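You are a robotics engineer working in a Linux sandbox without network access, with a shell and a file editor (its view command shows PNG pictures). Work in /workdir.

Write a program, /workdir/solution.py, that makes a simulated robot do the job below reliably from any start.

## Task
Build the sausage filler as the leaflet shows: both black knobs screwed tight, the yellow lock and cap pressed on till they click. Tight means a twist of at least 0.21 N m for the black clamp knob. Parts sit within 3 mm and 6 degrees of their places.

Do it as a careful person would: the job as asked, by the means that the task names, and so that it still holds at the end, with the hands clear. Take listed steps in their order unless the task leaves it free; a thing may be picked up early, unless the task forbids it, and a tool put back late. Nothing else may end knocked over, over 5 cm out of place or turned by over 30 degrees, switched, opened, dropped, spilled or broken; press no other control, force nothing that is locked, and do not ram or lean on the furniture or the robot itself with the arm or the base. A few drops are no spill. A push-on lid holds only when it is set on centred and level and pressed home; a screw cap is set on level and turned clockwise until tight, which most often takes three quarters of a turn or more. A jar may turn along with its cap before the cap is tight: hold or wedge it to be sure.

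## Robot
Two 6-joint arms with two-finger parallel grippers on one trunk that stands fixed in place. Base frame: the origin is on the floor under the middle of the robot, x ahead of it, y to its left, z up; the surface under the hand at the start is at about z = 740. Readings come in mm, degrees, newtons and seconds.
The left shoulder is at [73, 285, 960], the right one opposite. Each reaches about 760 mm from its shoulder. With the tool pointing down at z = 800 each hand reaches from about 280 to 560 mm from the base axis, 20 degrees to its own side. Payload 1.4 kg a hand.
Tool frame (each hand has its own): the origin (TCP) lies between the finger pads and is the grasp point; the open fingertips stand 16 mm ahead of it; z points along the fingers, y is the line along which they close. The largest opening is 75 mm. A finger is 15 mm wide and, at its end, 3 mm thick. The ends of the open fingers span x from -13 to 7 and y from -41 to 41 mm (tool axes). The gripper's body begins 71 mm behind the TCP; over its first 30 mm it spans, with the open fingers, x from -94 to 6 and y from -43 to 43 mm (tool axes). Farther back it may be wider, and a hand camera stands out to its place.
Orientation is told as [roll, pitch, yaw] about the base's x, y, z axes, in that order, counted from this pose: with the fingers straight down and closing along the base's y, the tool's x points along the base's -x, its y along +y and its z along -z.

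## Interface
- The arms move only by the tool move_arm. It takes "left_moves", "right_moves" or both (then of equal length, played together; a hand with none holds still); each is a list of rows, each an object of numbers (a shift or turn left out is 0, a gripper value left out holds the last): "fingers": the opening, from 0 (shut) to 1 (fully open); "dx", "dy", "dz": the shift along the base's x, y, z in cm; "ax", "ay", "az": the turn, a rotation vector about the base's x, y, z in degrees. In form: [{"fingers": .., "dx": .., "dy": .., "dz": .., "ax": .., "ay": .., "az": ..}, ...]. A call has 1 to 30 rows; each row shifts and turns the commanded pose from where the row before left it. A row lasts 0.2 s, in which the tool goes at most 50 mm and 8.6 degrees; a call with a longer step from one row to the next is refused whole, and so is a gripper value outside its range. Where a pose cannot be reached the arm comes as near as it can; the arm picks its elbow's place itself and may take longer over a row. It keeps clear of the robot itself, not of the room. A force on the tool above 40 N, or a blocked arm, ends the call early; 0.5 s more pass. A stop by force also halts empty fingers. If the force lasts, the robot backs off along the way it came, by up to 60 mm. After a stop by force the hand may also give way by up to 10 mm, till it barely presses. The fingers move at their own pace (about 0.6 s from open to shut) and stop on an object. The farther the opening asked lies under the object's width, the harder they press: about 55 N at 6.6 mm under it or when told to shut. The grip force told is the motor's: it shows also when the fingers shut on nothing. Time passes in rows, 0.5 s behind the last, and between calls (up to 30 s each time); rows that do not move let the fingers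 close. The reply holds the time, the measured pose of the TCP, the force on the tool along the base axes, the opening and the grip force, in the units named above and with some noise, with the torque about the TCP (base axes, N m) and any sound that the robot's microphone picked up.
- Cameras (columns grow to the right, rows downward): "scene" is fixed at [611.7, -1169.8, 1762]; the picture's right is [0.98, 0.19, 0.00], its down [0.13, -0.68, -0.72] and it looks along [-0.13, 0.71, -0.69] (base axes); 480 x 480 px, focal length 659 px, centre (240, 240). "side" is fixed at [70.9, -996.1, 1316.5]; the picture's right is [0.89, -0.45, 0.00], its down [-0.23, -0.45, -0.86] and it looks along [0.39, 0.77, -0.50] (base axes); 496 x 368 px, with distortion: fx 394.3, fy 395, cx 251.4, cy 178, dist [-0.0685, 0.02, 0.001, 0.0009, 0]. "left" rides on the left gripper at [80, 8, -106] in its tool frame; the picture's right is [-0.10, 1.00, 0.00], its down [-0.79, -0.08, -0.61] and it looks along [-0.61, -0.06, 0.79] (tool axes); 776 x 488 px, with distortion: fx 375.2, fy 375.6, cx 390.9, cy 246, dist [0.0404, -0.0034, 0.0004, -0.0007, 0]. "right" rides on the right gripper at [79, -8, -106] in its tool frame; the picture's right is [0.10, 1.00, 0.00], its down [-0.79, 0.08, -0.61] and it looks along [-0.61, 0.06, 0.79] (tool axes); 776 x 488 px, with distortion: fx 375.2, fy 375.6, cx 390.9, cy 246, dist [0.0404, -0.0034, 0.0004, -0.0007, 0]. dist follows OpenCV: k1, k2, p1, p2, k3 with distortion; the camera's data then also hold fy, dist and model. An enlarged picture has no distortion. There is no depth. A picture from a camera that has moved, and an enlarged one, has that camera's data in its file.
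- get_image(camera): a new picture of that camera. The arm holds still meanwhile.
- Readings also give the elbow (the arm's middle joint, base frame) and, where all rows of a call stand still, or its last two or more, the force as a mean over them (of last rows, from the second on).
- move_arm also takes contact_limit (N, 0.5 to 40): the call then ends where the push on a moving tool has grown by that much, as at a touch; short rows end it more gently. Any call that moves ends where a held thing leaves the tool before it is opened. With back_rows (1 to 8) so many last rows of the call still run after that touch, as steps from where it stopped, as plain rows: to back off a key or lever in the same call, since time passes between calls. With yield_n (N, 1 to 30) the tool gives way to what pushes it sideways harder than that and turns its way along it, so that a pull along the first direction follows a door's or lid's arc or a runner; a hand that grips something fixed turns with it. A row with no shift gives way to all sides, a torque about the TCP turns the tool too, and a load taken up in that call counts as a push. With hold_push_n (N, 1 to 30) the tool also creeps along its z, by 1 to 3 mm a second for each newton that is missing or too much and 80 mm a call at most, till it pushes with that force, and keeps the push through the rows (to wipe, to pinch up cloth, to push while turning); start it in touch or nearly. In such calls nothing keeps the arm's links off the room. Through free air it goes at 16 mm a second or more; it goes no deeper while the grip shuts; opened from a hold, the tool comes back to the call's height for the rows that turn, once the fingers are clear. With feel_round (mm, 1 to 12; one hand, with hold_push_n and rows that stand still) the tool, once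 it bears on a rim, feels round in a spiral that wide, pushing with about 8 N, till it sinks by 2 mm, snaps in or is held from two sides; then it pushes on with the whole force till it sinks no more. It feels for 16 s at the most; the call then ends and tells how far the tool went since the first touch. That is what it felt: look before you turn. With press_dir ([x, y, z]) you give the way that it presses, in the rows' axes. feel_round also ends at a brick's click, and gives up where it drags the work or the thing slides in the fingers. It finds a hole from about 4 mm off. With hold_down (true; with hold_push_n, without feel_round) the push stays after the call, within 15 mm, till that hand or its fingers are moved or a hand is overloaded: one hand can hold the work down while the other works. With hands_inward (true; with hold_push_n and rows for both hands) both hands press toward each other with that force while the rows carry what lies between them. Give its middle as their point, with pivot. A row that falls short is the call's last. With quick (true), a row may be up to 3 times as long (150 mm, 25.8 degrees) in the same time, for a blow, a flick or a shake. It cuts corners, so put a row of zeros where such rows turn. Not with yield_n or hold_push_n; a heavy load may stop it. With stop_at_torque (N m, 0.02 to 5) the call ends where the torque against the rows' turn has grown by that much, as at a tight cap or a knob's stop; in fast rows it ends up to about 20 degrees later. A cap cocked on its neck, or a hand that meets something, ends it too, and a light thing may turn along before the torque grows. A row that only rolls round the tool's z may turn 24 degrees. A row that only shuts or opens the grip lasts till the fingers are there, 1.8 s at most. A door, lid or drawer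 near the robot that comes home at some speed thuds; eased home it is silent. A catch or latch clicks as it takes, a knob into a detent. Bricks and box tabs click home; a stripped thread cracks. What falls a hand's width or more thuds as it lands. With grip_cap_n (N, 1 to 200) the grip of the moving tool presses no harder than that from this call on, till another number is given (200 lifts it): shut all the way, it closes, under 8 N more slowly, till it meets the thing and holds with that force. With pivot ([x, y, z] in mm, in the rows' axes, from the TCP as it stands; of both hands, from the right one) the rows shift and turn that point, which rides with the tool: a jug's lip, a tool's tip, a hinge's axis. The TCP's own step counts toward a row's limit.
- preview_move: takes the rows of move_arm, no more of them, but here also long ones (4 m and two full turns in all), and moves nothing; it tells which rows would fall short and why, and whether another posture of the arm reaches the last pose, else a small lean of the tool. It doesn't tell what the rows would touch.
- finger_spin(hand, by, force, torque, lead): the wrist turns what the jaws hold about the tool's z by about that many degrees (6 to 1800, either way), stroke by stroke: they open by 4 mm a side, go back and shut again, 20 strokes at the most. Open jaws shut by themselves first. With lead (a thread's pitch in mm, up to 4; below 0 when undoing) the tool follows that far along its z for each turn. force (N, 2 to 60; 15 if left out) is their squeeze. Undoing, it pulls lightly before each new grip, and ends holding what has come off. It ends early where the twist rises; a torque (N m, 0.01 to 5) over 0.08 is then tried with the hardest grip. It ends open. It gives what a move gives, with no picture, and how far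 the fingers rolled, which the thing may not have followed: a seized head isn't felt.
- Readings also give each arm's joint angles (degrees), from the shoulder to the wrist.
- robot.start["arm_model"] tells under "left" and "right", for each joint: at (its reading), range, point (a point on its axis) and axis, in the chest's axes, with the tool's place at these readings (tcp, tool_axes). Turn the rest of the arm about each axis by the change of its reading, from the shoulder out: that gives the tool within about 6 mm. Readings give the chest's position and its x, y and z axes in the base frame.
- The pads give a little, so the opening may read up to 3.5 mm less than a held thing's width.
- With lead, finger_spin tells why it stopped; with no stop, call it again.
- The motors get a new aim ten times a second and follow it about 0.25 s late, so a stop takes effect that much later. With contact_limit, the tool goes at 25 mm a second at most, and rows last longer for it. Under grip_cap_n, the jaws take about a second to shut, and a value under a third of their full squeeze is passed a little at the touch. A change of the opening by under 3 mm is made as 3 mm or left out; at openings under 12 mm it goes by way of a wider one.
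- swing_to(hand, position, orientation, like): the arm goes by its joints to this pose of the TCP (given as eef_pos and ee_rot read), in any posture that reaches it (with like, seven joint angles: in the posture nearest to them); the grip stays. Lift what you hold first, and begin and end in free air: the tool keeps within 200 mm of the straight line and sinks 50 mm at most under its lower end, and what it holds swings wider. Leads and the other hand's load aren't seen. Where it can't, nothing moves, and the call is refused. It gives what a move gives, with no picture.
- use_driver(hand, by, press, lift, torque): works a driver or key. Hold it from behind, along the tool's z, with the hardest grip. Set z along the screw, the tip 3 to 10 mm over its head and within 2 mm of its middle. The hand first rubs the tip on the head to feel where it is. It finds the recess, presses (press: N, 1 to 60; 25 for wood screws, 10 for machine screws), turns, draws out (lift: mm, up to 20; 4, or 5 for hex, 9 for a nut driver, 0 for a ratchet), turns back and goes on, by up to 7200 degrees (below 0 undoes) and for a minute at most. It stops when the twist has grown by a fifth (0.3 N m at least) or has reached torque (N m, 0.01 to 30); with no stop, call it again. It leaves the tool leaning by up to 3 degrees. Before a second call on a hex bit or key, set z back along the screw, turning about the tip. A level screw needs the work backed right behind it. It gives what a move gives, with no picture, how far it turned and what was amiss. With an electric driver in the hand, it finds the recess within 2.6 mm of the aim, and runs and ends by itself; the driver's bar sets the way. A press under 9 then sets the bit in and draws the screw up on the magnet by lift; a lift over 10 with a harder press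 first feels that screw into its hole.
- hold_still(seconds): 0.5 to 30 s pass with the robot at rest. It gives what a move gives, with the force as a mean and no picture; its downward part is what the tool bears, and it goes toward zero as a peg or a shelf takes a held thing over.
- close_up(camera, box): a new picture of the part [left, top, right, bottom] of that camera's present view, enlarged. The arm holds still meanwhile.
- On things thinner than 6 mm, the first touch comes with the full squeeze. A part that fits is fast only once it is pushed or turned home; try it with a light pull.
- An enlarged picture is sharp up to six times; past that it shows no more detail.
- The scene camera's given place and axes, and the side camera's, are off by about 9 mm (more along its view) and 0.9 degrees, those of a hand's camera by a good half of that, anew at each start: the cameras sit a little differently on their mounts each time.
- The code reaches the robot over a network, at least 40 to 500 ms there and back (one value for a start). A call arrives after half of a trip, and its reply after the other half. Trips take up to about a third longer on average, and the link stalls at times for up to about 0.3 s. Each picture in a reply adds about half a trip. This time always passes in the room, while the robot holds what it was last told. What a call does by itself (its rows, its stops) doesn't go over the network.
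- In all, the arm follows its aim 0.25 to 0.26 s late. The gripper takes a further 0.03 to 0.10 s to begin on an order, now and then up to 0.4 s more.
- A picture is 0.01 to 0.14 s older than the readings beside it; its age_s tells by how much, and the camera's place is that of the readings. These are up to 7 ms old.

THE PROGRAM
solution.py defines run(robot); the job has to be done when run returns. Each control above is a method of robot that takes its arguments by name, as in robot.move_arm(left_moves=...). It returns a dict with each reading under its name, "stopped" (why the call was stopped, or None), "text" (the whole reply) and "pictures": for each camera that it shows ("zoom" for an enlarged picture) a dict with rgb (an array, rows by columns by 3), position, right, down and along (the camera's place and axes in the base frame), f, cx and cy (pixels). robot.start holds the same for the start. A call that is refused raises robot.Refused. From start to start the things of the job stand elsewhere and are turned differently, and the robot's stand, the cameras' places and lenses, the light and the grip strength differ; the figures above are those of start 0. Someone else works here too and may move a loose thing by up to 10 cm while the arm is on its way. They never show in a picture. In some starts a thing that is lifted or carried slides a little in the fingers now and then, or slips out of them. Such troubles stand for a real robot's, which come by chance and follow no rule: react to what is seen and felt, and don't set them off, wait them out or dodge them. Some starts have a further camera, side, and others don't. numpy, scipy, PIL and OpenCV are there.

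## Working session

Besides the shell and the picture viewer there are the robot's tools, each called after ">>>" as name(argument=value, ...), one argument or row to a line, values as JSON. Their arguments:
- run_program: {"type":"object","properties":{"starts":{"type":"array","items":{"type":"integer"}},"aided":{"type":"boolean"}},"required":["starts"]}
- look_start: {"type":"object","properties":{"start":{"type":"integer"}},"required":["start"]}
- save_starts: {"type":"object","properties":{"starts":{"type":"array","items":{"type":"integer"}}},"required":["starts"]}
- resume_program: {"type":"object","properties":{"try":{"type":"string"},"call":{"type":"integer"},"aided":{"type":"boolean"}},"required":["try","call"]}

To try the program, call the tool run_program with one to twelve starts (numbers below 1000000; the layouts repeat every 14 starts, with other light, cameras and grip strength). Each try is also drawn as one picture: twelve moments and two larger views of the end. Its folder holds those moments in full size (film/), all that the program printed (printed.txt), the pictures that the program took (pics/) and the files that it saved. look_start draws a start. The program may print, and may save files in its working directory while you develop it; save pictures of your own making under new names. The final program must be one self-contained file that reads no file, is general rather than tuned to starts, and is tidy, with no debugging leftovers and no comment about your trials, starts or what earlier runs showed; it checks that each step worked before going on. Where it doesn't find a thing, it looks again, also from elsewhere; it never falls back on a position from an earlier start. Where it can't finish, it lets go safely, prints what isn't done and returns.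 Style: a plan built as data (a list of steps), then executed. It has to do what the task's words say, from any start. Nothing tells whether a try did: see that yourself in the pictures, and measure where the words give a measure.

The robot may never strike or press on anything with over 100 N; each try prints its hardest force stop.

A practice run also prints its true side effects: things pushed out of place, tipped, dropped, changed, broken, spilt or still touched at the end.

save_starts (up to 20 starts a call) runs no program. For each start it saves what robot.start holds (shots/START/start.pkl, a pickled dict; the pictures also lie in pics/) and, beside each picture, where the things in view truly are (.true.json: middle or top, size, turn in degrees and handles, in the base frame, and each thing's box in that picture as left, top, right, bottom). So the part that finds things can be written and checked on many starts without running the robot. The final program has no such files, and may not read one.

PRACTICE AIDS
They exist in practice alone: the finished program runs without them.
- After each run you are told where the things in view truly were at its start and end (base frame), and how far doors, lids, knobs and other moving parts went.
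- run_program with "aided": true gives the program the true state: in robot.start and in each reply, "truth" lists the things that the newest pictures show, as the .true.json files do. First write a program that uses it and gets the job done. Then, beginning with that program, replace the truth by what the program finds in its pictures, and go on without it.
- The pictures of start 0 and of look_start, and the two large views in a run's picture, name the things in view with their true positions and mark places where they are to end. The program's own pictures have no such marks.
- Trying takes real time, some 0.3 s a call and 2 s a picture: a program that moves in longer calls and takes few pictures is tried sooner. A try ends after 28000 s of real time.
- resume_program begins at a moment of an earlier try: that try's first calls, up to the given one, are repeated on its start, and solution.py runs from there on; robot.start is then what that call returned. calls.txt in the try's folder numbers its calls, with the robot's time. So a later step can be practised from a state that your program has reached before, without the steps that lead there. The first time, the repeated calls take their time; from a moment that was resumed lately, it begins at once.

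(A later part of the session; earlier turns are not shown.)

```bash
cd /workdir; cat src/a_geometry.py src/b_shapes.py src/c_parts.py
```

```text
"""Builds the sausage filler of the leaflet with two arms, guided by the hand cameras.

Lengths are in mm and angles in degrees. A pose is a 4 x 4 matrix.
"""
import contextlib
import copy
import functools
import heapq
import itertools
import re
from dataclasses import dataclass, replace

import cv2
import numpy as np
from scipy.optimize import least_squares
from scipy.sparse.csgraph import dijkstra
from scipy.spatial.transform import Rotation

cv2.setNumThreads(1)

TABLE = 740.0
UP = np.array([0.0, 0.0, 1.0])
FINGERS_DOWN = np.diag([-1.0, 1.0, -1.0, 1.0])
CHANCE = np.random.default_rng(0)


class Setback(Exception):
    """Something did not go as meant; the step may be tried again."""


class Stuck(Setback):
    """No way was found to move a part; the hands are empty."""


# ---------------------------------------------------------------- poses

def pose(rotation=None, position=(0, 0, 0)):
    out = np.eye(4)
    if rotation is not None:
        out[:3, :3] = rotation
    out[:3, 3] = position
    return out


def shift(x=0.0, y=0.0, z=0.0):
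    return pose(None, (x, y, z))


def turn(axis, angle):
    """The turn about the x, y or z axis."""
    i, j = {"x": (1, 2), "y": (2, 0), "z": (0, 1)}[axis]
    out = np.eye(4)
    out[i, i] = out[j, j] = np.cos(np.radians(angle))
    out[j, i] = np.sin(np.radians(angle))
    out[i, j] = -out[j, i]
    return out


def inverse(a):
    return pose(a[:3, :3].T, -a[:3, :3].T @ a[:3, 3])


def carry(a, points):
    return np.asarray(points, float) @ a[:3, :3].T + a[:3, 3]


def nudged(a, step):
    """Pose a after a shift and a turn about its own origin, both in the outer axes."""
    spin = cv2.Rodrigues(np.radians(np.asarray(step[3:], float)))[0]
    return pose(spin @ a[:3, :3], a[:3, 3] + step[:3])


def between(a, b):
    """The step that takes pose a to pose b."""
    spin = Rotation.from_matrix(b[:3, :3] @ a[:3, :3].T).as_rotvec(degrees=True)
    return np.r_[b[:3, 3] - a[:3, 3], spin]


def norm(v):
    return float(np.linalg.norm(v))


def unit(v):
    return v / norm(v)


def wrap(angle, period=360.0):
    return (angle + period / 2) % period - period / 2


def bearing(v):
    return float(np.degrees(np.arctan2(v[1], v[0])))


def lean(a):
    """How far the z axis of a pose is from the vertical."""
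    return float(np.degrees(np.arccos(np.clip(a[2, 2], -1, 1))))


def hand_at(position, heading=0.0, tilt=0.0):
    """A tool pose with the camera looking along the heading and the fingers tilted that way."""
    return shift(*position) @ turn("z", heading) @ turn("y", -tilt) @ FINGERS_DOWN
# ---------------------------------------------------------------- solids

def spaced(low, high, step=6.5):
    return np.linspace(low, high, int(np.ceil((high - low) / step)) + 1)


class Block:
    """A convex solid: a box, with corners cut off by further planes (normal, offset)."""

    def __init__(self, low, high, cuts=()):
        self.low, self.high = np.array(low, float), np.array(high, float)
        planes = [(*n, d) for n, d in zip(np.eye(3), self.high)]
        planes += [(*-n, -d) for n, d in zip(np.eye(3), self.low)]
        planes += [np.array(cut) / norm(cut[:3]) for cut in cuts]
        planes = np.array(planes, float)
        self.normals, self.offsets = planes[:, :3], planes[:, 3]

    def distance(self, points):
        return (points @ self.normals.T - self.offsets).max(-1)

    def skin(self, step=6.5):
        grid = np.stack(np.meshgrid(*map(spaced, self.low, self.high, [step] * 3)), -1).reshape(-1, 3)
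        beyond = grid @ self.normals.T - self.offsets
        grid -= np.maximum(beyond.max(1), 0)[:, None] * self.normals[beyond.argmax(1)]
        return grid[np.abs(self.distance(grid)) < 1e-6]

    def hides(self, eye, points):
        rate = (points - eye) @ self.normals.T
        rate[np.abs(rate) < 1e-9] = 1e-9
        t = (self.offsets - self.normals @ eye) / rate
        enter = np.where(rate < 0, t, 0).max(1)
        leave = np.where(rate > 0, t, 1).min(1)
        return (leave - enter) * np.linalg.norm(points - eye, axis=1) > 0.6


class Tube:
    """A solid or hollow cylinder along z."""

    def __init__(self, radius, bottom, top, bore=0.0, at=(0, 0)):
        self.radius, self.bore, self.at = radius, bore, np.array(at, float)
        self.low = np.r_[self.at - radius, bottom]
        self.high = np.r_[self.at + radius, top]

    def distance(self, points):
        r = np.hypot(points[..., 0] - self.at[0], points[..., 1] - self.at[1])
        side = np.maximum(r - self.radius, self.bore - r) if self.bore else r - self.radius
        return np.maximum(side, np.maximum(self.low[2] - points[..., 2], points[..., 2] - self.high[2]))

    def skin(self):
        hoops = [(r, z) for r in spaced(self.bore, self.radius) for z in spaced(self.low[2], self.high[2])
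                 if r in (self.radius, self.bore or None) or z in (self.low[2], self.high[2])]
        return np.vstack([circle(r, z, self.at, int(r) + 3)[:, :3] for r, z in hoops])

    def hides(self, eye, points):
        ray, start = points - eye, eye[:2] - self.at
        a, b = (ray[:, :2] ** 2).sum(1) + 1e-9, ray[:, :2] @ start
        rise = np.where(np.abs(ray[:, 2]) < 1e-9, 1e-9, ray[:, 2])
        ends = np.sort([(self.low[2] - eye[2]) / rise, (self.high[2] - eye[2]) / rise], 0).clip(0, 1)

        def inside(radius):
            half = np.sqrt(np.maximum(b * b - a * (start @ start - radius ** 2), 0))
            return np.maximum(np.minimum((half - b) / a, ends[1]) - np.maximum((-half - b) / a, ends[0]), 0)

        return (inside(self.radius - 0.1) - inside(self.bore + 0.1)) * np.linalg.norm(ray, axis=1) > 0.6


def line(a, b, count=None, facing=(0, 0, 0)):
    """Points on a straight edge, each with the edge's direction and the side it shows to."""
    a, b = np.array(a, float), np.array(b, float)
    count = count or int(np.clip(norm(b - a) / 3, 4, 24))
    t = np.linspace(0.1, 0.9, count)[:, None]
    return np.c_[a + t * (b - a), np.tile(np.r_[(b - a) / norm(b - a), facing], (count, 1))]


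def circle(radius, z, at=(0, 0), count=None, facing=(0, 0, 0)):
    a = np.linspace(0, 2 * np.pi, count or int(np.clip(radius * 4, 24, 72)), endpoint=False)
    c, s = np.cos(a), np.sin(a)
    return np.c_[at[0] + radius * c, at[1] + radius * s, z + 0 * a, -s, c, np.tile((0, *facing), (len(a), 1))]


def outline(corners):
    return np.vstack([line(a, b) for a, b in zip(corners, corners[1:] + corners[:1])])


def rectangle(x, y, z):
    return outline([(x, y, z), (-x, y, z), (-x, -y, z), (x, -y, z)])


def uprights(x, y, bottom, top, count=None):
    return np.vstack([line((a, b, bottom), (a, b, top), count) for a in (x, -x) for b in (y, -y)])


def slab(x, y, bottom, top):
    return Block((-x, -y, bottom), (x, y, top))


class Shape:
    """Solids, sharp edges and round walls (x, y, bottom, top, lower radius, upper radius)."""

    def __init__(self, solids, edges=(), walls=()):
        self.solids, self.walls = solids, walls
        self.edges = np.vstack(edges) if len(edges) else np.zeros((0, 9))
        self.low = np.min([s.low for s in solids], 0)
        self.high = np.max([s.high for s in solids], 0)
        self.middle, self.reach = (self.low + self.high) / 2, norm(self.high - self.low) / 2

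    def skin(self):
        points = np.vstack([s.skin() for s in self.solids])
        return np.random.default_rng(0).permutation(points[self.distance(points) > -0.5])

    def distance(self, points):
        return np.min([s.distance(points) for s in self.solids], 0)

    def hides(self, eye, points):
        return np.any([s.hides(eye, points) for s in self.solids], 0)

    def contours(self, eye):
        """The sharp edges and the outlines of the round walls as seen from the eye."""
        found = [self.edges[((eye - self.edges[:, :3]) * self.edges[:, 6:]).sum(1) >= 0]]
        for x, y, bottom, top, lower, upper in self.walls:
            away = eye[:2] - (x, y)
            slope = (upper - lower) / (top - bottom)
            ratio = (lower + slope * (eye[2] - bottom)) / max(norm(away), 1e-6)
            if abs(ratio) < 0.95:
                for a in np.arctan2(away[1], away[0]) + np.arccos(ratio) * np.array([1, -1]):
                    c, s = np.cos(a), np.sin(a)
                    found.append(line((x + lower * c, y + lower * s, bottom), (x + upper * c, y + upper * s, top)))
        return np.vstack(found)


class Body:
    """A shape or a camera at a pose; slack is how far (mm, degrees) a fit may move it."""

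    def __init__(self, shape, at, slack=None):
        self.shape, self.at, self.slack = shape, at, slack

    def distance(self, points):
        return self.shape.distance(carry(inverse(self.at), points))

    def gaps(self, points, far=75.0):
        """The distances of points, as far as they are not plainly greater than that."""
        gaps = np.full(len(points), far + 15)
        corners = carry(self.at, list(itertools.product(*zip(self.shape.low, self.shape.high))))
        near = np.flatnonzero(np.abs(points[:, 0] - corners[:, 0].mean()) < np.ptp(corners[:, 0]) / 2 + far)
        near = near[((points[near] > corners.min(0) - far) & (points[near] < corners.max(0) + far)).all(1)]
        if len(near):
            gaps[near] = self.distance(points[near])
        return gaps

    def hides(self, eye, points):
        back = inverse(self.at)
        return self.shape.hides(carry(back, eye), carry(back, points))

    @property
    def middle(self):
        return carry(self.at, self.shape.middle)

    @property
    def skin(self):
        return carry(self.at, self.shape.skin)


class Group(Shape):
    """Bodies that move as one shape."""

    def __init__(self, members):
        self.solids = members
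        self.middle, self.reach = members[0].middle, members[0].shape.reach + 50

    def contours(self, eye):
        found = [(body.shape.contours(carry(inverse(body.at), eye)), body.at) for body in self.solids]
        return np.vstack([np.c_[carry(at, edges[:, :3]), edges[:, 3:6] @ at[:3, :3].T] for edges, at in found])


# ---------------------------------------------------------------- the things

ROD_X, ROD_RADIUS, ROD_TOP = 72.1, 3.95, 203.0
CUP_FLOOR, CUP_TOP, SOCKET_TOP = 55.1, 67.0, 59.6
SLOT_BACK, SLOT_FRONT = -56.1, -61.8
NOZZLE_SEAT, LOCK_SEAT = shift(0, -56.5, 34) @ turn("x", 90), shift(0, -58.95, SOCKET_TOP)
KNOB_SEATS, CAP_SEAT = (shift(ROD_X, 0, 183), shift(-ROD_X, 0, 183)), shift(z=226)
NOZZLE_LYING, PISTON_FALLEN = shift(0, 42, 18.1) @ turn("x", 96.6), turn("y", 103.1)


def mirrored(side, low, high):
    xs = sorted((side * low[0], side * high[0]))
    return Block((xs[0], *low[1:]), (xs[1], *high[1:]))


def base_shape(rough=False):
    """The base about its cup's axis, the socket towards -y. The rough one has only the edges that red borders on."""
    solids = [Block((-94.3, -69.3, 5), (94.3, 59.3, 11.4)), Tube(51, 12, CUP_FLOOR), Tube(51, CUP_FLOOR, 65, 45.8),
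              Tube(51, 65, CUP_TOP, 47.5), Block((-25.8, SLOT_BACK, 12), (25.8, -44, SOCKET_TOP))]
    edges = [circle(51.05, CUP_TOP), circle(47.5, CUP_TOP), circle(13.8, CUP_FLOOR, count=36),
             line((-18.6, SLOT_BACK, SOCKET_TOP), (18.6, SLOT_BACK, SOCKET_TOP), 10)]
    walls = [(0, 0, 15, 60, 51.05, 51.05)]
    for s in (1, -1):
        solids += [mirrored(s, (18.6, -65.9, 12), (25.8, SLOT_BACK, SOCKET_TOP)),
                   mirrored(s, (12, -65.9, 12), (18.6, SLOT_FRONT, SOCKET_TOP)),
                   Tube(ROD_RADIUS, 12, ROD_TOP - 1, at=(s * ROD_X, 0)),
                   Tube(7.6, 12, 19, at=(s * ROD_X, 0)), Tube(7.6, 164, 171, at=(s * ROD_X, 0))]
        edges += [line((s * x, -65.9, 15), (s * x, -65.9, 50), 10) for x in (25.85, 11.95)]
        corners = [(11.95, -65.9), (11.95, SLOT_FRONT), (18.6, SLOT_FRONT), (18.6, SLOT_BACK)]
        edges += [line((s * a[0], a[1], SOCKET_TOP), (s * b[0], b[1], SOCKET_TOP)) for a, b in zip(corners, corners[1:])]
        edges.append(circle(2.9, ROD_TOP, (s * ROD_X, 0), 16))
        walls += [(s * ROD_X, 0, 25, 160, ROD_RADIUS, ROD_RADIUS), (s * ROD_X, 0, 175, 202, ROD_RADIUS, ROD_RADIUS)]
    corners = [(-1, -1), (1, -1), (1, 1), (-1, 1)]
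    for a, b in zip(corners, corners[1:] + corners[:1]):
        inward = -np.r_[np.add(a, b), 0]
        edges += [line((94.5 * a[0], 64.5 * a[1] - 5.05, z), (94.5 * b[0], 64.5 * b[1] - 5.05, z), 24, facing)
                  for z, facing in ((11.5, inward), (5.0, -inward))]
    return Shape(solids, edges[2:3] + edges[-8:]) if rough else Shape(solids, edges, walls)


def finger_shape():
    """One finger in the tool's axes, its pad on y = 0, as the hand's camera sees its outline."""
    outer = [(6.05, 3.09, 15), (6.4, 7.64, -11.36), (6.96, 25.3, -54.36)]
    lower = [(5.04, 0.07, 16), (-4.76, 0.07, 16), (-17.28, 0.07, 2.03), (-38.97, 1.5, -22.06)]
    edges = [line(a, b, 14) for a, b in zip(outer, outer[1:])] + [line((6.05, 0.3, 16), (6.05, 2, 16))]
    edges += [line(a, b, 10, (0, -1, 0)) for a, b in zip(lower, lower[1:])]
    return Shape([Block((0, 3, -40), (1, 4, -39))], edges)


def nozzle_shape():
    """The nozzle along z from the back of its flange; y points up."""
    edges = [circle(8.15, 90), circle(6.1, 90)] + [line((x, 17.4, 0), (x, 17.4, 4.8)) for x in (-17.7, 17.7)]
    edges += [rectangle(17.7, 17.3, z) for z in (0, 4.8)]
    solids = [slab(17.5, 17.1, 0.2, 4.6), Tube(10.4, 4.6, 22), Tube(9.2, 22, 46), Tube(8, 46, 90)]
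    return Shape(solids, edges, [(0, 0, 4.8, 18, 10.55, 10.55), (0, 0, 18, 73, 10.55, 8.15), (0, 0, 73, 90, 8.15, 8.15)])


def lock_shape():
    edges = [rectangle(20, 6.45, 0), rectangle(20, 6.45, 18.05), rectangle(18, 4.45, 20.05), uprights(20, 6.45, 0, 18),
             rectangle(17.65, 2.5, -6.05), rectangle(16.65, 1.5, -7.05), uprights(17.65, 2.5, -6, 0)]
    return Shape([slab(19.8, 6.25, 0.2, 18), slab(18, 4.45, 18, 19.9), slab(17.45, 2.3, -6.1, 0.2)], edges)


def washer_shape():
    return Shape([Tube(11.9, 0, 3.9, 4.55)], [circle(r, z) for r in (12, 4.45) for z in (0, 3.9)])


def knob_shape():
    edges = [circle(15.05, 4.1), circle(15.05, 16.9), circle(4.28, 16.9), *(circle(r, 0, facing=-UP) for r in (10, 4.28))]
    return Shape([Tube(14.95, 4.1, 16.9, 4.38), Tube(9.9, 0, 4.1, 4.38)], edges, [(0, 0, 4.1, 16.9, 15.05, 15.05)])


def seal_shape():
    return Shape([Tube(44.7, 1, 3.2, 28.1), Tube(43.9, 0, 3.9, 28.1)], [circle(44.85, 3.3), circle(45, 1), circle(28, 4), circle(28, 0.1)])


def barrel_shape():
    edges = [circle(45.05, 108.9, count=30), circle(41.95, 110.1), circle(45.05, 1)]
    return Shape([Tube(44.9, 0, 109, 42.05), Tube(44.2, 109, 110, 42.05)], edges, [(0, 0, 3, 107, 45.05, 45.05)])


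def piston_shape(whole=True):
    """The piston, or only its spindle's square end and pin."""
    solids = [Tube(5.8, 24, 153), slab(4.25, 4.25, 153, 168), Tube(3.3, 168, 178.5)]
    edges = [circle(2.4, 179.2, count=12), rectangle(4.46, 4.46, 167.9), rectangle(3.46, 3.46, 168.9),
             uprights(4.46, 4.46, 154, 167.9, 8 if whole else 20)]
    walls = [(0, 0, 169, 178, 3.45, 3.45)]
    if whole:
        solids += [Tube(41.2, 0, 14.9), Tube(13.8, 15, 24.9)]
        edges += [circle(41.35, 15), circle(41.35, 1.3), circle(14, 25, count=30)]
        walls.append((0, 0, 27, 150, 5.95, 5.95))
    return Shape(solids, edges, walls)


def bridge_shape():
    edges = [rectangle(88, 21.9, 0), rectangle(88, 21.9, 9.6), uprights(88, 21.9, 0, 9.6), circle(7.64, 9.6)]
    return Shape([slab(87.9, 21.8, 0, 9.5)], edges + [circle(4.67, 9.6, (x, 0)) for x in (-ROD_X, ROD_X)])


def wheel_shape():
    solids = [Tube(44.3, 0, 12, 35.5), Tube(42.3, 12, 13.9, 35.5), slab(10.7, 10.7, 0, 13.7),
              slab(35.5, 3.3, 2, 7.2), slab(3.3, 35.5, 2, 7.2)]
    edges = [circle(r, z, count=48) for r, z in ((44.4, 2), (44.4, 11.9), (42.4, 14), (35.4, 14), (35.4, 0.3))]
    edges += [rectangle(10.8, 10.8, 13.8), rectangle(4.92, 4.92, 13.8)]
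    for angle, y in itertools.product((0, 90, 180, 270), (-3.4, 3.4)):
        edges.append(line(*carry(turn("z", angle), [(10.8, y, 7.3), (35.4, y, 7.3)])))
    return Shape(solids, edges)


def cap_shape():
    edges = [circle(9, 0), circle(9, 15), circle(3.5, 0, facing=-UP)]
    return Shape([Tube(8.9, 0, 15), Tube(4, 15, 16.8)], edges, [(0, 0, 0, 15, 9, 9)])


BASE, ROUGH_BASE, SPINDLE_END, FINGER = base_shape(), base_shape(True), piston_shape(False), finger_shape()
SEAL_BOARD = Shape([slab(50, 50, 0, 8)], [rectangle(50, 50, 8)])
BRIDGE_REST = Shape([slab(75, 28, 0, 8)] + [Block((x - 3, -28, 8), (x + 3, 28, 15.8)) for x in (-48, 48)])
LEAFLET = Shape([Block((0, -210, 0), (195, 210, 265), [(-2, 0, 1, 0)])])
BLADE = Shape([Block((-60, -0.6, -11), (7.2, 9, 16.8), [(0, 1, 0.172, 6.5), (-1, 0, 0.92, 20.2)]),
               Block((-96, -0.6, -75), (7.2, 27, -11), [(0, 1, 0.41, 3.9), (-1, 0, 0.92, 20.2)])])
PALM = Shape([Block((-96, -46, -130), (9, 46, -62))])
HOUSING = Shape([Block((-99, -49, -108), (12, 49, -66)), Block((-84, -40, -225), (-4, 40, -108)),
                 Block((-4, -16, -130), (66, 16, -96)), Block((64, -22, -124), (96, 22, -90), [(0.8, 0, 0.6, 13)])])
STAND = Shape([Block((120, -465, 828), (163, 465, 897))])
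PAD = np.array([(6.2, -60), (6.2, 16), (-4.8, 16), (-74.7, -60)])


# ---------------------------------------------------------------- ways to hold them

@dataclass
class Grip:
    """The tool's pose on a part, and the fingers' gap on it and on the way to it.

    A rough grip only moves a part about. A grip that comes in askew turns the part square as the fingers shut.
    """
    tool: np.ndarray
    width: float
    opening: float
    cost: float = 0.0
    rough: bool = False
    skew: np.ndarray = None

    @property
    def approach(self):
        return self.tool if self.skew is None else self.skew @ self.tool


def pinch(point, heading, tilt, depth):
    """The tool's pose with the point in the middle of the pads and the fingertips that far below it."""
    corners = carry(hand_at((0, 0, 0), 0, tilt), np.c_[PAD[:, 0], np.zeros(4), PAD[:, 1]])
    low = int(corners[:, 2].argmin())
    level = corners[low, 2] + depth
    sides = [np.interp(level, side[:, 2], side[:, 0]) for side in (corners[low::-1], corners[low:])]
    return shift(*point) @ turn("z", heading) @ hand_at((-np.mean(sides), 0, -level), 0, tilt)


TILTS = (-24, -12, 0, 10, 18, 26, 34, 41, 47, 53)


def pinches(points, headings, depth, width, opening, cost=0.0, rough=False, frame=np.eye(4), tilts=TILTS):
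    return [Grip(frame @ pinch(point, heading, tilt, depth), width, opening, cost + (abs(tilt - 8) / 35) ** 2, rough)
            for point, heading, tilt in itertools.product(points, headings, tilts)]


def leaning(grips, angle):
    """Rough grips that lean to either side about the lower fingertip, for parts that lie close to something tall."""
    found = []
    for grip, side in itertools.product(grips, (1, -1)):
        tip = grip.tool @ shift(0, side * (grip.width / 2 + 4), 16)
        tool = tip @ turn("x", side * angle) @ inverse(tip) @ grip.tool
        depth = (inverse(grip.tool) @ tool)[2, 3]
        found.append(Grip(grip.tool @ shift(z=depth), grip.width, grip.width + 12, grip.cost + 3, True,
                          tool @ shift(z=-depth) @ inverse(grip.tool)))
    return found


def disc_grips(height, depth, width, opening, lean):
    """Grips across a small round part, and rough ones from all other sides for turning it back after a fall."""
    grips, middle = pinches([(0, 0, height)], (0,), depth, width, opening), (0, 0, min(height, 8.5))
    turning = [Grip(hand_at(middle, 0, tilt) @ shift(0.5, 0, -10.5), width, opening, 4, True) for tilt in range(60, 325, 8)]
    return grips + leaning(grips[1:3], lean) + turning


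def nozzle_grips():
    """Grips on the tube that keep clear of the flange and the table, and rough ones on the flange's edges."""
    grips, lying, flange = [], turn("x", -90) @ turn("z", -90), slab(17.8, 18, 0, 4.8)
    for along, roll in itertools.product((19, 27, 36, 46), (0, -15, 15, -30, 30)):
        cost = abs(along - 24) / 30 + abs(roll) / 25
        grips += pinches([(along, 0, 0)], (0, 180), 10.5, 20, 38, cost, frame=turn("z", roll) @ lying)
    rim = np.vstack([np.linspace(a, b, 30) for a, b in zip(PAD, PAD[1:])])
    shut, wide = (np.vstack([np.insert(rim, 1, y, axis=1) for y in (-half, half)]) for half in (12, 22))
    grips = [grip for grip in grips if flange.distance(carry(grip.tool, shut)).min() > 2.5
             and carry(NOZZLE_LYING @ grip.tool, wide)[:, 2].min() > -2.5]
    return grips + pinches([(2.4, 0, 4)], (0, 180), 10, 35.6, 52, 2, True, lying, TILTS + (60,))


def lock_grips():
    lying, tilts = turn("x", -90), (-31, -26, 28, 36, 42, 47, 53)
    ends = pinches([(0, -13, 0)], (90, -90), 5.6, 40, 56, frame=lying, tilts=tilts)
    rough = (pinches([(0, -10, 0)], (90, -90), 5.6, 40, 56, 0.2, True, lying)
             + pinches([(0, -6.5, 0)], (0, 180), 5.6, 27, 44, 0.5, True, lying))
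    return ends + rough + leaning([grip for k, grip in enumerate(rough) if k % len(TILTS) < 3], 9)


def piston_grips():
    """Grips on the spindle, and rough ones for a toppled piston: those square to the spindle stand it up again."""
    square = [Grip(hand_at((0, 0, height), 0, tilt) @ shift(3, 0, -5), 13, 40, 4 + height / 100, True)
              for height, tilt in itertools.product((104, 126), (86, 94, 102))]
    lying = pinches(carry(PISTON_FALLEN, [(0, 0, 80), (0, 0, 115)]), (0, 180), 10, 13, 40, 9, True, inverse(PISTON_FALLEN))
    return pinches([(0, 0, 128)], range(0, 90, 15), 14, 13, 56, tilts=TILTS[3:] + (62, 70, 78)) + square + lying


def bridge_grips():
    grips = pinches([(x, 0, 5) for x in (0, -15, 15)], (0,), 6.5, 44, 62)
    return grips + [replace(grip, opening=75, cost=grip.cost + abs(skew) / 12, skew=turn("z", skew))
                    for grip in grips[:len(TILTS)] for skew in (-34, -25, -14, 14, 25, 34)]


def spins(count):
    return np.array([turn("z", angle) for angle in np.arange(count) * 360 / count])


@dataclass(eq=False)
class Kind:
    """A kind of part: how it looks, how it lies on the table, which turns leave it the same, how to hold it.

    It may be perched on a rest at some height, or have fallen over by one of some angles.
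    """
    name: str
    shape: Shape
    hue: str
    lying: np.ndarray
    yaws: np.ndarray
    symmetry: np.ndarray
    grips: list
    weight: float
    count: int = 1
    perch: float = 0.0
    falls: tuple = ()

    @property
    def centre(self):
        return self.shape.skin.mean(0)

    @property
    def small(self):
        return self.shape.reach < 30

    def tipped(self, angle):
        """Its pose on the floor when it is tipped by that angle."""
        at = turn("y", angle) @ shift(z=-self.centre[2])
        return shift(z=-carry(at, self.shape.skin)[:, 2].min()) @ at


ROUND, FLAT = spins(24), np.eye(4)
NOZZLE = Kind("nozzle", nozzle_shape(), "white", NOZZLE_LYING, spins(30), spins(1), nozzle_grips(), 0.3)
LOCK = Kind("yellow lock", lock_shape(), "yellow", shift(0, 6.5, 6.45) @ turn("x", 90), spins(24), spins(2),
            lock_grips(), 0.1)
RING = Kind("blue ring", seal_shape(), "blue", FLAT, spins(1), ROUND,
            pinches([(0, 36.5, 2), (0, -36.5, 2)], (0,), 4.2, 18, 32), 0.2, perch=14)
BARREL = Kind("barrel", barrel_shape(), "white", FLAT, spins(1), ROUND,
              pinches([(0, 43.5, 101), (0, -43.5, 101)], (0,), 10, 3, 24, tilts=TILTS + (61,)), 2.0, falls=(90,))
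PISTON = Kind("piston", piston_shape(), "white", FLAT, spins(1), spins(4), piston_grips(), 2.0, falls=(lean(PISTON_FALLEN),))
BRIDGE = Kind("red bridge", bridge_shape(), "red", FLAT, spins(48)[:24], spins(2), bridge_grips(), 1.0,
              perch=16)
WASHER = Kind("washer", washer_shape(), "white", FLAT, spins(1), ROUND, disc_grips(2.2, 2.2, 24, 38, 4.5), 0.0, 2,
              falls=(90, 68, 45, 21))
KNOB = Kind("black knob", knob_shape(), "black", FLAT, spins(1), ROUND, disc_grips(10.5, 7.5, 30, 46, 16), 0.2, 2,
            falls=(90, 180))
WHEEL = Kind("hand wheel", wheel_shape(), "black", FLAT, spins(24)[:6], spins(4),
             pinches([(0, 0, 11.3)], (0,), 3.6, 21.6, 36)
             + [Grip(turn("z", 45) @ grip.tool, 9, 24, grip.cost + 1.5)
                for grip in pinches([(0, 40, 8), (0, -40, 8)], (0,), 6, 9, 24)], 0.6)
CAP = Kind("yellow cap", cap_shape(), "yellow", FLAT, spins(1), ROUND, disc_grips(9, 6.5, 18, 34, 16), 0.0, falls=(90, 180))
KINDS = (BRIDGE, RING, WHEEL, BARREL, PISTON, LOCK, KNOB, CAP, NOZZLE, WASHER)
```

```bash
cd /workdir; cat src/d_vision.py src/k_scene.py
```

```text
# ---------------------------------------------------------------- pictures and model fitting

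def camera_pose(picture):
    axes = np.array([picture["right"], picture["down"], picture["along"]], float).T
    u, _, vt = np.linalg.svd(axes)
    return pose(u @ vt, picture["position"])


class View:
    """One picture without distortion, and the camera that took it."""

    def __init__(self, picture, camera):
        self.camera = camera
        self.focal = np.array([picture["f"], picture.get("fy", picture["f"])], float)
        self.centre = np.array([picture["cx"], picture["cy"]], float) - 0.5
        rgb = np.ascontiguousarray(picture["rgb"], np.uint8)
        self.size = np.array(rgb.shape[1::-1])
        self.clear = np.ones(rgb.shape[:2], bool)
        if picture.get("dist") is not None:
            maps = cv2.initUndistortRectifyMap(self.lens, np.array(picture["dist"], float), None, self.lens,
                                               rgb.shape[1::-1], cv2.CV_32FC1)
            rgb = cv2.remap(rgb, *maps, cv2.INTER_LINEAR, borderMode=cv2.BORDER_REPLICATE)
            self.clear = cv2.remap(self.clear.astype(np.uint8), *maps, cv2.INTER_NEAREST) > 0
        self.tone = cv2.GaussianBlur(np.log(rgb.astype(np.float32) + 25), (0, 0), 0.8)
        few = self.tone[::8, ::8].reshape(-1, 3)
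        plain = (np.ptp(few, axis=1) < 0.4) & (few.mean(1) > 4.55)
        self.grey = np.median(few[plain], 0) if plain.sum() > 50 else np.full(3, 5.0, np.float32)

    @property
    def lens(self):
        return np.array([[self.focal[0], 0, self.centre[0]], [0, self.focal[1], self.centre[1]], [0, 0, 1]])

    def screen(self, bodies):
        """Marks the pixels that these bodies, the camera's own hand, take up."""
        pixels = np.stack(np.meshgrid(*(np.arange(1.5, n, 4) for n in self.size)), -1)
        far = self.eye + 400 * self.rays(pixels.reshape(-1, 2))
        hidden = np.any([body.hides(self.eye, far) for body in bodies], 0).reshape(pixels.shape[:2])
        hidden = cv2.dilate(hidden.astype(np.uint8), np.ones((3, 3)))
        self.clear &= cv2.resize(hidden, self.clear.shape[::-1], interpolation=cv2.INTER_NEAREST) == 0

    @property
    def eye(self):
        return self.camera.at[:3, 3]

    def project(self, points):
        """Pixels and depths of points."""
        local = carry(inverse(self.camera.at), points)
        depth = np.maximum(local[..., 2], 1e-3)
        return local[..., :2] / depth[..., None] * self.focal + self.centre, depth

    def rays(self, pixels):
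        flat = (np.asarray(pixels, float) - self.centre) / self.focal
        return np.concatenate([flat, np.ones_like(flat[..., :1])], -1) @ self.camera.at[:3, :3].T

    def covers(self, pixels, border=3):
        inside = ((pixels >= border) & (pixels <= self.size - 1 - border)).all(-1)
        cells = np.where(inside[..., None], pixels, 0).astype(int)
        return inside & self.clear[cells[..., 1], cells[..., 0]]

    def sees(self, points, bodies=()):
        pixels, depth = self.project(points)
        seen = self.covers(pixels) & (depth > 20)
        for body in bodies:
            if seen.any() and self.looks_past(body, points[seen]):
                seen[seen] = ~body.hides(self.eye, points[seen])
        return seen

    def looks_past(self, body, points):
        rays, offset = points - self.eye, body.middle - self.eye
        t = np.clip(rays @ offset / (rays ** 2).sum(1), 0, 1)
        return (np.linalg.norm(t[:, None] * rays - offset, axis=1) < body.shape.reach).any()


def sample(image, pixels):
    pixels = pixels.astype(np.float32)
    return cv2.remap(image, pixels[..., 0], pixels[..., 1], cv2.INTER_LINEAR, borderMode=cv2.BORDER_REPLICATE)


class Trace:
    """The edges of one body that one view shows, and the picture's edges near them."""

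    def __init__(self, view, body, bodies):
        self.view, self.body = view, body
        contours = body.shape.contours(carry(inverse(body.at), view.eye))
        self.total = len(contours)
        self.contours = contours[view.sees(carry(body.at, contours[:, :3]), bodies)]

    def project(self):
        """Points in space, their pixels and depths, and the edges' normals in the picture."""
        points = carry(self.body.at, self.contours[:, :3])
        pixels, depth = self.view.project(points)
        along = self.view.project(points + 0.1 * self.contours[:, 3:6] @ self.body.at[:3, :3].T)[0] - pixels
        along /= np.linalg.norm(along, axis=1, keepdims=True) + 1e-9
        return points, pixels, depth, np.c_[-along[:, 1], along[:, 0]]

    def search(self, reach):
        """Finds the strongest few edges within reach (mm) across each point."""
        _, pixels, depth, normals = self.project()
        self.scale = self.view.focal[0] / depth
        span = int(np.clip(reach * np.median(self.scale), 2, 60)) + 2
        strip = pixels[:, None] + np.arange(-span, span + 1)[None, :, None] * normals[:, None]
        beside = normals[:, None, ::-1] * (1.5, -1.5)
        tone = sum(sample(self.view.tone, strip + k * beside) for k in (-1, 0, 1)) / 3
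        slope = np.linalg.norm(tone[:, 2:] - tone[:, :-2], axis=2) / 2
        slope *= self.view.covers(strip[:, 1:-1], 2)
        before, here, after = slope[:, :-2], slope[:, 1:-1], slope[:, 2:]
        peaks = np.where((here > before) & (here >= after) & (here > 0.012), here, 0)
        best = np.argsort(-peaks, axis=1)[:, :4]
        before, here, after, self.strength = (np.take_along_axis(a, best, 1) for a in (before, here, after, peaks))
        offset = best - span + 2 + 0.5 * (after - before) / np.maximum(2 * here - before - after, 1e-6)
        self.found = pixels[:, None] + offset[..., None] * normals[:, None]

    def misfit(self, width):
        """For each point: its miss (mm), the miss's rate with a shift of the point, and its weight."""
        points, pixels, depth, normals = self.project()
        miss = ((self.found - pixels[:, None]) * normals[:, None]).sum(2) / self.scale[:, None]
        width = np.maximum(width, 0.8 / self.scale)[:, None]
        merit = np.minimum(self.strength, 0.15) ** 0.7 * np.exp(-0.5 * (miss / width) ** 2)
        best = merit.argmax(1)[:, None]
        miss, strength = (np.take_along_axis(a, best, 1)[:, 0] for a in (miss, self.strength))
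        weight = np.minimum(strength / 0.04, 1) * np.maximum(1 - (miss / (2.5 * width[:, 0])) ** 2, 0) ** 2
        flat = (pixels - self.view.centre) / self.view.focal
        rate = np.c_[normals, -(normals * flat).sum(1)] @ self.view.camera.at[:3, :3].T
        return points, miss, rate, weight


def fit(views, bodies, others=(), reaches=(3, 1.5, 0.7)):
    """Moves the bodies and cameras that have slack till the bodies' edges lie on the pictures'.

    Gives for each body the share of its edges in view that were found, and how many those are.
    """
    free = [b for b in dict.fromkeys([*bodies, *(v.camera for v in views)]) if b.slack is not None]
    starts = [b.at for b in free]
    stiffness = np.concatenate([1 / np.array(b.slack, float) ** 2 for b in free] or [np.zeros(0)])
    traces = []
    for reach in reaches:
        traces = [Trace(view, body, (*bodies, *others)) for view in views for body in bodies]
        traces = [trace for trace in traces if len(trace.contours) > 3]
        for trace in traces:
            trace.search(reach)
        for width in (0.6 * reach, 0.4 * reach, 0.3 * reach) if free else ():
            lhs = np.diag(stiffness)
            rhs = stiffness * np.concatenate([between(b.at, start) for b, start in zip(free, starts)])
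            for trace in traces:
                points, miss, rate, weight = trace.misfit(width)
                rows = np.zeros((len(miss), 6 * len(free)))
                for mover, sign in ((trace.body, 1), (trace.view.camera, -1)):
                    if mover in free:
                        k = 6 * free.index(mover)
                        rows[:, k:k + 6] = sign * np.c_[rate, np.radians(np.cross(points - mover.at[:3, 3], rate))]
                weight *= 30 / (30 + len(miss)) / ((0.4 * width) ** 2 + (0.7 / trace.scale) ** 2 + 0.15 ** 2)
                lhs += rows.T @ (weight[:, None] * rows)
                rhs += rows.T @ (weight * miss)
            for body, step in zip(free, np.linalg.solve(lhs, rhs).reshape(-1, 6)):
                body.at = nudged(body.at, step)
    support = []
    for body in bodies:
        found = [trace.misfit(0.3)[3] for trace in traces if trace.body is body]
        say = sum(len(some) / (len(some) + 60) for some in found)
        support.append((sum(some.sum() / (len(some) + 60) for some in found) / max(say, 1e-6), sum(map(len, found))))
    return support


def slide(view, body, others, reach, step=None):
    """The shifts across the line of sight that best lay the body's edges on the picture's, best first."""
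    trace = Trace(view, body, (body, *others))
    if len(trace.contours) < 8:
        return [np.zeros(3)]
    _, pixels, depth, normals = trace.project()
    scale = view.focal[0] / np.median(depth)
    step = step or max(reach / 16, 1 / scale)
    soft = cv2.GaussianBlur(view.tone, (0, 0), max(0.5 * step * scale, 0.5))
    slopes = np.dstack([cv2.Sobel(soft, -1, 1, 0), cv2.Sobel(soft, -1, 0, 1)]) * np.float32(step * scale / 8)
    ticks = np.arange(-int(reach / step), int(reach / step) + 1) * step
    grid = np.stack(np.meshgrid(ticks, ticks), -1)
    every = slice(None, None, len(pixels) // 200 + 1)
    spots = pixels[every] + grid.reshape(-1, 1, 2) * scale
    normals = normals[every].astype(np.float32)
    across, down = sample(slopes[..., :3], spots), sample(slopes[..., 3:], spots)
    right = np.linalg.norm(across * normals[:, :1] + down * normals[:, 1:], axis=2)
    wrong = np.linalg.norm(down * normals[:, :1] - across * normals[:, 1:], axis=2)
    score = (np.sqrt(np.clip(right - wrong, 0, 0.25)) * view.covers(spots)).mean(1).reshape(grid.shape[:2])
    score = score.astype(np.float32)
    peaks = np.argwhere(score == cv2.dilate(score, np.ones((3, 3))))
    peaks = sorted(peaks.tolist(), key=lambda at: -score[at[0], at[1]])[:4]
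    return [view.camera.at[:3, :2] @ grid[row, column] for row, column in peaks]



def hue_mask(view, hue):
    """Which pixels have that colour, with the table's grey taken as neutral."""
    red, green, blue = cv2.split(np.log((np.exp(view.tone) - 17) / (np.exp(view.grey) - 17)))
    warm, mellow = red - green, green - blue
    tint = np.maximum(np.abs(warm), np.abs(mellow))
    tests = {"red": lambda: (warm > 0.75) & (warm > 3 * mellow),
             "blue": lambda: warm + mellow < -0.4,
             "yellow": lambda: mellow - 1.2 * warm > 0.32,
             "wood": lambda: (mellow > 0.18) & (warm > 0.25 * mellow) & (warm < 0.9 * mellow),
             "black": lambda: (tint < 0.25) & (green < -0.65),
             "white": lambda: (tint < 0.2) & (green > -0.6),
             "grey": lambda: (tint < 0.15) & (green > -0.9)}
    return view.clear & tests[hue]()


def from_above(view, image, level, corner, size, step):
    """A picture laid flat on a level: columns run along x, rows along y."""
    ground = np.array([[step, 0, corner[0]], [0, step, corner[1]], [0, 0, level], [0, 0, 1]], float)
    return cv2.warpPerspective(image, view.lens @ inverse(view.camera.at)[:3] @ ground, tuple(size),
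                               flags=cv2.INTER_LINEAR | cv2.WARP_INVERSE_MAP)


def scan(view, shape, mask, stances, spot, reach, step):
    """Slides a shape, in each of its stances, over the table round a spot. Gives (score, pose) of the best fits."""
    level = np.median(carry(stances[0], shape.contours(np.array([0, 0, 1e3]))[:, :3])[:, 2])
    half, rim = int(reach / step), int(1.5 * shape.reach / step) + 4
    ground = (level, np.subtract(spot, (half + rim) * step), (2 * (half + rim) + 1,) * 2, step)
    mask = from_above(view, mask, *ground)
    if mask.sum() * step ** 2 < 60:
        return []
    tone = cv2.GaussianBlur(from_above(view, view.tone, *ground), (0, 0), 0.6)
    across, down = cv2.Sobel(tone, -1, 1, 0) / 8, cv2.Sobel(tone, -1, 0, 1) / 8
    field = np.dstack([(across ** 2 - down ** 2).sum(2), 2 * (across * down).sum(2)])
    inside = cv2.erode(from_above(view, view.clear.astype(np.uint8), *ground), np.ones((5, 5)))
    field *= (cv2.dilate(mask, np.ones((3, 3))) * inside / (np.linalg.norm(field, axis=2) + 0.03 ** 2))[..., None]
    field = cv2.GaussianBlur(field, (0, 0), 0.7)
    found = []
    for stance in stances:
        at = shift(*spot) @ stance
        eye = carry(inverse(at), view.eye)
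        contours = shape.contours(eye)
        contours = contours[~shape.hides(eye, contours[:, :3])]
        points = carry(at, np.stack([contours[:, :3], contours[:, :3] + 0.1 * contours[:, 3:6]]))
        flat = view.eye + (points - view.eye) * ((level - view.eye[2]) / (points[..., 2:] - view.eye[2]))
        angle = 2 * np.arctan2(*(flat[1] - flat[0]).T[1::-1])
        cells = np.rint((flat[0, :, :2] - spot) / step).astype(int) + rim
        keep = ((cells >= 0) & (cells <= 2 * rim)).all(1)
        stencil = np.zeros((2 * rim + 1, 2 * rim + 1, 2), np.float32)
        np.add.at(stencil, (cells[keep, 1], cells[keep, 0]), -np.c_[np.cos(angle), np.sin(angle)][keep])
        score = cv2.matchTemplate(field, stencil, cv2.TM_CCORR) / max(keep.sum(), 20)
        for row, column in np.argwhere((score == cv2.dilate(score, np.ones((9, 9)))) & (score > 0.12)):
            found.append((float(score[row, column]), shift((column - half) * step, (row - half) * step) @ at))
    return sorted(found, key=lambda item: -item[0])


# ---------------------------------------------------------------- what stands where

CELL, CORNER, CELLS = 4.0, np.array([100.0, -800.0]), (225, 400)
GROUND = np.dstack([*np.meshgrid(*(low + CELL * np.arange(n) for low, n in zip(CORNER, CELLS))),
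                    np.full(CELLS[::-1], TABLE)])


def on_map(image, points):
    cells = np.rint((np.asarray(points)[..., :2] - CORNER) / CELL).astype(int).clip(0, np.subtract(CELLS, 1))
    return image[cells[..., 1], cells[..., 0]]


def morph(mask, operation, size):
    disc = cv2.getStructuringElement(cv2.MORPH_ELLIPSE, (size, size))
    return cv2.morphologyEx(mask.astype(np.uint8), operation, disc) > 0


def floor_maps(shots):
    """For each cell of the table: how far the pictures agree that it is bare, and that it bears wood."""
    bare, wood, seen = np.zeros((3, *CELLS[::-1]))
    for shot in shots:
        view = view_of(shot)
        edges = cv2.morphologyEx(cv2.GaussianBlur(view.tone[..., 1], (0, 0), 1), cv2.MORPH_GRADIENT, np.ones((3, 3)))
        plain = morph(hue_mask(view, "grey") & (edges < 0.065), cv2.MORPH_OPEN, 7)
        weight = (view.project(GROUND)[1] > 50) * (300 / np.linalg.norm(GROUND - view.eye, axis=2)) ** 3
        for total, mask, level in ((bare, plain, 0), (wood, hue_mask(view, "wood"), 7), (seen, view.clear, 0)):
            total += weight * from_above(view, mask.astype(np.float32), TABLE + level, CORNER, CELLS, CELL)
    return bare / (seen + 1e-3), wood / (seen + 1e-3)


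def table_top(bare):
    """The cells of the table and of a wall that may join it: the hull of the largest bare patch."""
    patches = cv2.findContours(morph(bare > 0.6, cv2.MORPH_OPEN, 7).astype(np.uint8), cv2.RETR_EXTERNAL,
                               cv2.CHAIN_APPROX_NONE)[0]
    hull = cv2.convexHull(max(patches, key=cv2.contourArea))
    return cv2.fillConvexPoly(np.zeros(bare.shape, np.uint8), hull, 1) > 0


def behind_front(top, bare):
    """Those of the table's cells that lie straight behind its front edge, where no wall joins it."""
    def front(axes, width):
        cells = plain @ axes
        return cells[cells[:, 0] < cells[:, 0].min() + width, 1]

    plain = GROUND[top & morph(bare > 0.6, cv2.MORPH_OPEN, 7)]
    axes = max(turns(2, np.arange(-70, 71)), key=lambda axes: len(front(axes, 60)))
    along, ends = GROUND @ axes[:, 1], front(axes, 190)
    return top & (along >= ends.min()) & (along <= ends.max())


def find_leaflet(bare):
    """The leaflet: a straight foot with bare table before it and print behind it."""
    dark, reach, best = (1 - bare).astype(np.float32), 64, (-1, None)
    offsets = np.dstack(np.meshgrid(*[CELL * np.arange(-reach, reach + 1)] * 2))
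    for yaw in range(-70, 71, 2):
        depth, along = np.moveaxis(offsets @ turn("z", yaw)[:2, :2], 2, 0)
        strips = [((depth > low) & (depth < high) & (np.abs(along) < 210)).astype(np.float32)
                  for low, high in ((-24, -10), (-4, 4), (10, 110))]
        before, foot, behind = (cv2.filter2D(dark, -1, strip / strip.sum()) for strip in strips)
        score = (foot - before) * np.minimum(np.minimum(behind, 0.9 - behind), 0.3)
        row, column = np.unravel_index(score.argmax(), score.shape)
        if score[row, column] > best[0]:
            best = (score[row, column], shift(*GROUND[row, column]) @ turn("z", yaw))
    return Body(LEAFLET, best[1])


class Part(Body):
    """A part of the filler. Once built in, it has a place on the base and a seat, where it was seen to sit."""

    def __init__(self, kind, at):
        super().__init__(kind.shape, at)
        self.kind, self.stance, self.place, self.seat = kind, at, None, None

    @property
    def toppled(self):
        return bool(self.kind.falls) and lean(self.at) > 37

    def lay(self, at):
        """Puts the part there and turns it that way, but as high and as upright as its stance has it."""
        spin = (at @ inverse(self.stance))[:2, :2]
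        self.at = turn("z", bearing((spin[0, 0] + spin[1, 1], spin[1, 0] - spin[0, 1]))) @ self.stance
        self.at[:2, 3] = at[:2, 3]


def judge(view, mask, kind, at, others, play=5.0):
    """Fits a lying part to a view. Gives the edges' support, the share of the part in view, and the pose."""
    body = Body(kind.shape, at, (play, play, 0.7, 1, 1, 6))
    skin = carry(at, kind.shape.skin[:150])
    share = view.sees(skin, others).mean()
    if share < 0.4:
        return 0.0, 0.0, at
    support = fit([view], [body], others, (play, 2.5, 1.2))[0][0]
    skin = carry(body.at @ inverse(at), skin)
    pixels = view.project(skin[view.sees(skin, (body, *others))])[0].astype(int)
    hue = mask[pixels[:, 1], pixels[:, 0]].mean() if len(pixels) else 0.0
    return support * min(hue / 0.55, 1), share, body.at


def spot_parts(view, mask, kind, stances, spot, reach, others, least=0.2):
    """The poses round a spot at which one view may show such a part, with their support."""
    found, tried = [], []
    step = float(np.clip(kind.shape.reach / 12, 1.5, 3))
    for score, at in scan(view, kind.shape, mask.astype(np.uint8), stances, spot, reach, step)[:40]:
        if len(tried) < 3 and score > least and all(norm(between(at, old) * (1, 1, 1, .3, .3, .3)) > 12 for old in tried):
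            tried.append(at)
            least = max(least, 0.7 * score)
            support, _, at = judge(view, mask, kind, at, others)
            found.append((support, at))
    return [item for item in found if item[0] > 0.45]


def on_table(kind):
    return shift(z=TABLE) @ kind.yaws @ kind.lying


def on_rest(kind):
    return shift(z=kind.perch) @ on_table(kind)


def on_side(kind, angle=None):
    angle = kind.falls[0] if angle is None else angle
    return shift(z=TABLE) @ spins(int(kind.shape.reach) + 6 if angle % 180 else 1) @ kind.tipped(angle)


# Which kinds are sought in which stances, and in how many pictures: at first, and when a part may have fallen.
FIRST_SEARCHES = ((KINDS[:-2], on_rest, 2), (KINDS[-2:], on_rest, 2), (KINDS, on_rest, 8))
LATER_SEARCHES = (*FIRST_SEARCHES[:2], (KINDS, on_table, 8), ([kind for kind in KINDS if kind.falls], on_side, 4))


def find_parts(shots, stances, marks, others, depth):
    """Looks for the kinds of parts, in their stances, in the best few pictures of each marked patch of the table.

    Gives parts, each with how well all pictures bear it out.
    """
    spots, counts = np.unique(np.round(GROUND[marks][:, :2] / 100) * 100, axis=0, return_counts=True)
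    spots, sights, guesses = spots[counts > 5], [], []
    if not len(spots) or not stances:
        return []
    corners = np.array([around((*spot, TABLE + 20), np.array([50, 50, 20])) for spot in spots])
    for shot in shots:
        view = view_of(shot)
        seen = view.sees(corners.reshape(-1, 3), others).reshape(len(spots), -1).mean(1)
        sights.append(np.sqrt(seen) / np.linalg.norm(corners.mean(1) - view.eye, axis=1))
    for shot, sight in zip(shots, sights):
        view = view_of(shot)
        masks = {hue: hue_mask(view, hue) for hue in {kind.hue for kind in stances}}
        for spot, kind in itertools.product(spots[sight > np.sort(sights, 0)[-depth - 1]], stances):
            found = spot_parts(view, masks[kind.hue], kind, stances[kind], spot, 58, others)
            guesses += [(support, Part(kind, at)) for support, at in found]
    kept = []
    for _, part in sorted(guesses, key=lambda guess: -guess[0]):
        if all(old.kind is not part.kind or norm(old.middle - part.middle) > 6 for old in kept):
            kept.append(part)
    return sorted(zip(merits(shots, kept, others, 0.0), kept), key=lambda item: -item[0])


def merits(shots, parts, others, trust):
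    """How well the pictures bear each part out; one that they hardly show gets the trust."""
    sums = np.tile((0.1 * trust, 0.1), (len(parts), 1))
    for view in map(view_of, shots if parts else ()):
        masks = {hue: hue_mask(view, hue) for hue in {part.kind.hue for part in parts}}
        for total, part in zip(sums, parts):
            support, share, _ = judge(view, masks[part.kind.hue], part.kind, part.at, [b for b in others if b is not part])
            total += share * (300 / norm(part.middle - view.eye)) ** 2 * np.array([support, 1])
    return sums[:, 0] / sums[:, 1]


def footprint(body, margin):
    """The cells of the table that lie under a body or near it."""
    cells = np.rint((body.skin[:, :2] - CORNER) / CELL).astype(np.int32)
    mask = cv2.fillConvexPoly(np.zeros(CELLS[::-1], np.uint8), cv2.convexHull(cells), 1)
    return morph(mask, cv2.MORPH_DILATE, 2 * int(margin / CELL) + 1)


def distance_map(free):
    return cv2.distanceTransform(free.astype(np.uint8), cv2.DIST_L2, 5) * CELL - CELL / 2


class Boards:
    """The low wooden rests, as far as the floor map shows them."""

    def __init__(self, wood):
        self.away = distance_map(~wood)

    def gaps(self, points):
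        return np.maximum(on_map(self.away, points), points[:, 2] - TABLE - 15)


class Scene:
    """Where things stand, as last seen."""

    def __init__(self, base):
        self.base, self.parts = Body(BASE, base), []
        self.leaflet = self.wood = self.boards = self.room = self.planned = None
        self.rests = {}

    @property
    def built(self):
        return [part for part in self.parts if part.seat is not None]

    @property
    def loose(self):
        return [part for part in self.parts if part.seat is None]

    def lying(self, kind):
        return [part for part in self.loose if part.kind is kind]

    def part_on(self, seat):
        return min(self.built, key=lambda part: norm((part.place - seat)[:3, 3]))

    def move_base(self, at):
        self.base.at = at
        for part in self.built:
            part.at = at @ part.seat

    def work(self, *without):
        """The base and what is built on it, as one body that stands level."""
        whole = Group([Body(BASE, np.eye(4)), *(Body(part.shape, part.seat) for part in self.built if part not in without)])
        return Body(whole, shift(*self.base.at[:3, 3]) @ turn("z", bearing(self.base.at[:, 0])), (3, 3, 3, 0.25, 0.25, 0.7))

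    def bodies(self, *without):
        return [body for body in (self.base, self.leaflet, *self.rests.values(), *self.parts) if body not in without]

    def obstacles(self, *without):
        return [body for body in (self.boards, *self.bodies()) if body not in without]

    @property
    def site(self):
        """The base's pose for the work on it."""
        return self.base.at if self.planned is None else self.planned

    def bench(self):
        """The cells of the table that the work on the base needs."""
        return footprint(Body(BASE, self.site), 40) | footprint(Body(NOZZLE.shape, self.site @ NOZZLE_SEAT), 40)

    def lacks(self, kind):
        return kind.count - sum(part.kind is kind for part in self.parts)

    def take_in(self, shots):
        """Finds the loose parts anew in pictures of the whole table and, the first time, what else stands on it."""
        bare, wood = floor_maps(shots)
        top, first = table_top(bare), self.leaflet is None
        self.leaflet = self.leaflet or find_leaflet(bare)
        self.parts = self.built + list(itertools.compress(self.loose, merits(shots, self.loose, self.bodies(), 1.0) > 0.5))
        reach = np.minimum(*(np.linalg.norm(GROUND[..., :2] - SHOULDER[:2] * (1, side), axis=2) for side in (1, -1)))
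        marks = (bare < 0.72) & (reach < 770) & (GROUND[..., 0] > 180) & morph(top, cv2.MORPH_ERODE, 5)
        known = [footprint(body, 8 if body is self.leaflet else 12) for body in (self.leaflet, self.base, *self.loose)]
        marks = morph(marks & ~np.any(known, 0), cv2.MORPH_OPEN, 3)
        for kinds, stances_of, depth in FIRST_SEARCHES if first else LATER_SEARCHES:
            stances = {kind: stances_of(kind) for kind in kinds if self.lacks(kind)}
            for merit, part in find_parts(shots, stances, marks, self.bodies(), depth):
                apart = all(min(old.distance(part.skin).min(), part.distance(old.skin).min()) > -3 for old in self.parts)
                apart &= all(norm(old.middle - part.middle) > 18 for old in self.parts)
                if merit > 0.5 and apart and self.lacks(part.kind):
                    part.stance = stances[part.kind][0]
                    part.lay(part.at)
                    self.parts.append(part)
                    marks &= ~footprint(part, 14)
            marks &= ~morph(wood > 0.3, cv2.MORPH_DILATE, 3)
        if first:
            self.map_out(shots, behind_front(top, bare), wood > 0.3)

    def map_boards(self, arms):
        """Leaves the boards out where a part lies on one, or leans on one so that it could not be taken otherwise."""
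        boards = Boards(self.wood)
        covered = [footprint(part, 26) for part in self.loose if on_map(self.wood, part.skin).mean() > 0.15
                   or boards.gaps(part.skin).min() < 12 and not any(takers(arms, part, [boards]))]
        self.boards = Boards(self.wood & ~np.any(covered, 0))

    def map_out(self, shots, top, wood):
        """Notes the rests, and how far each cell of the table is from them, the leaflet and the table's edge."""
        for part in self.parts:
            level = levelled(part.at)
            if part.kind is BRIDGE:
                self.rests[BRIDGE] = Body(BRIDGE_REST, level)
            if part.kind is RING:
                self.rests[RING] = find_seal_board(shots, level, self.bodies())
            if part.kind.hue == "yellow":
                wood &= ~footprint(part, 12)
        fixed = np.any([footprint(body, 0) for body in (self.leaflet, *self.rests.values())], 0)
        wood = morph(morph(wood & ~morph(fixed, cv2.MORPH_DILATE, 9), cv2.MORPH_CLOSE, 5), cv2.MORPH_OPEN, 5)
        self.wood = wood
        self.room = distance_map(top & ~wood & ~fixed & (GROUND[..., 0] > 175))


def find_seal_board(shots, guess, others):
    """The square board under the ring."""
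    tries = [Body(SEAL_BOARD, guess @ turn("z", yaw)) for yaw in range(0, 90, 10)]
    merits = np.zeros(len(tries))
    for view in map(view_of, shots):
        if view.sees(tries[0].skin[:100], others).mean() > 0.5 and norm(guess[:3, 3] - view.eye) < 550:
            for k, board in enumerate(tries):
                support, count = fit([view], [Body(SEAL_BOARD, board.at, (3, 3, 1, 1, 1, 4))], others, (5, 2.5, 1.2))[0]
                merits[k] += support * count
    return tries[int((2 * merits + np.roll(merits, 1) + np.roll(merits, -1)).argmax())]
```

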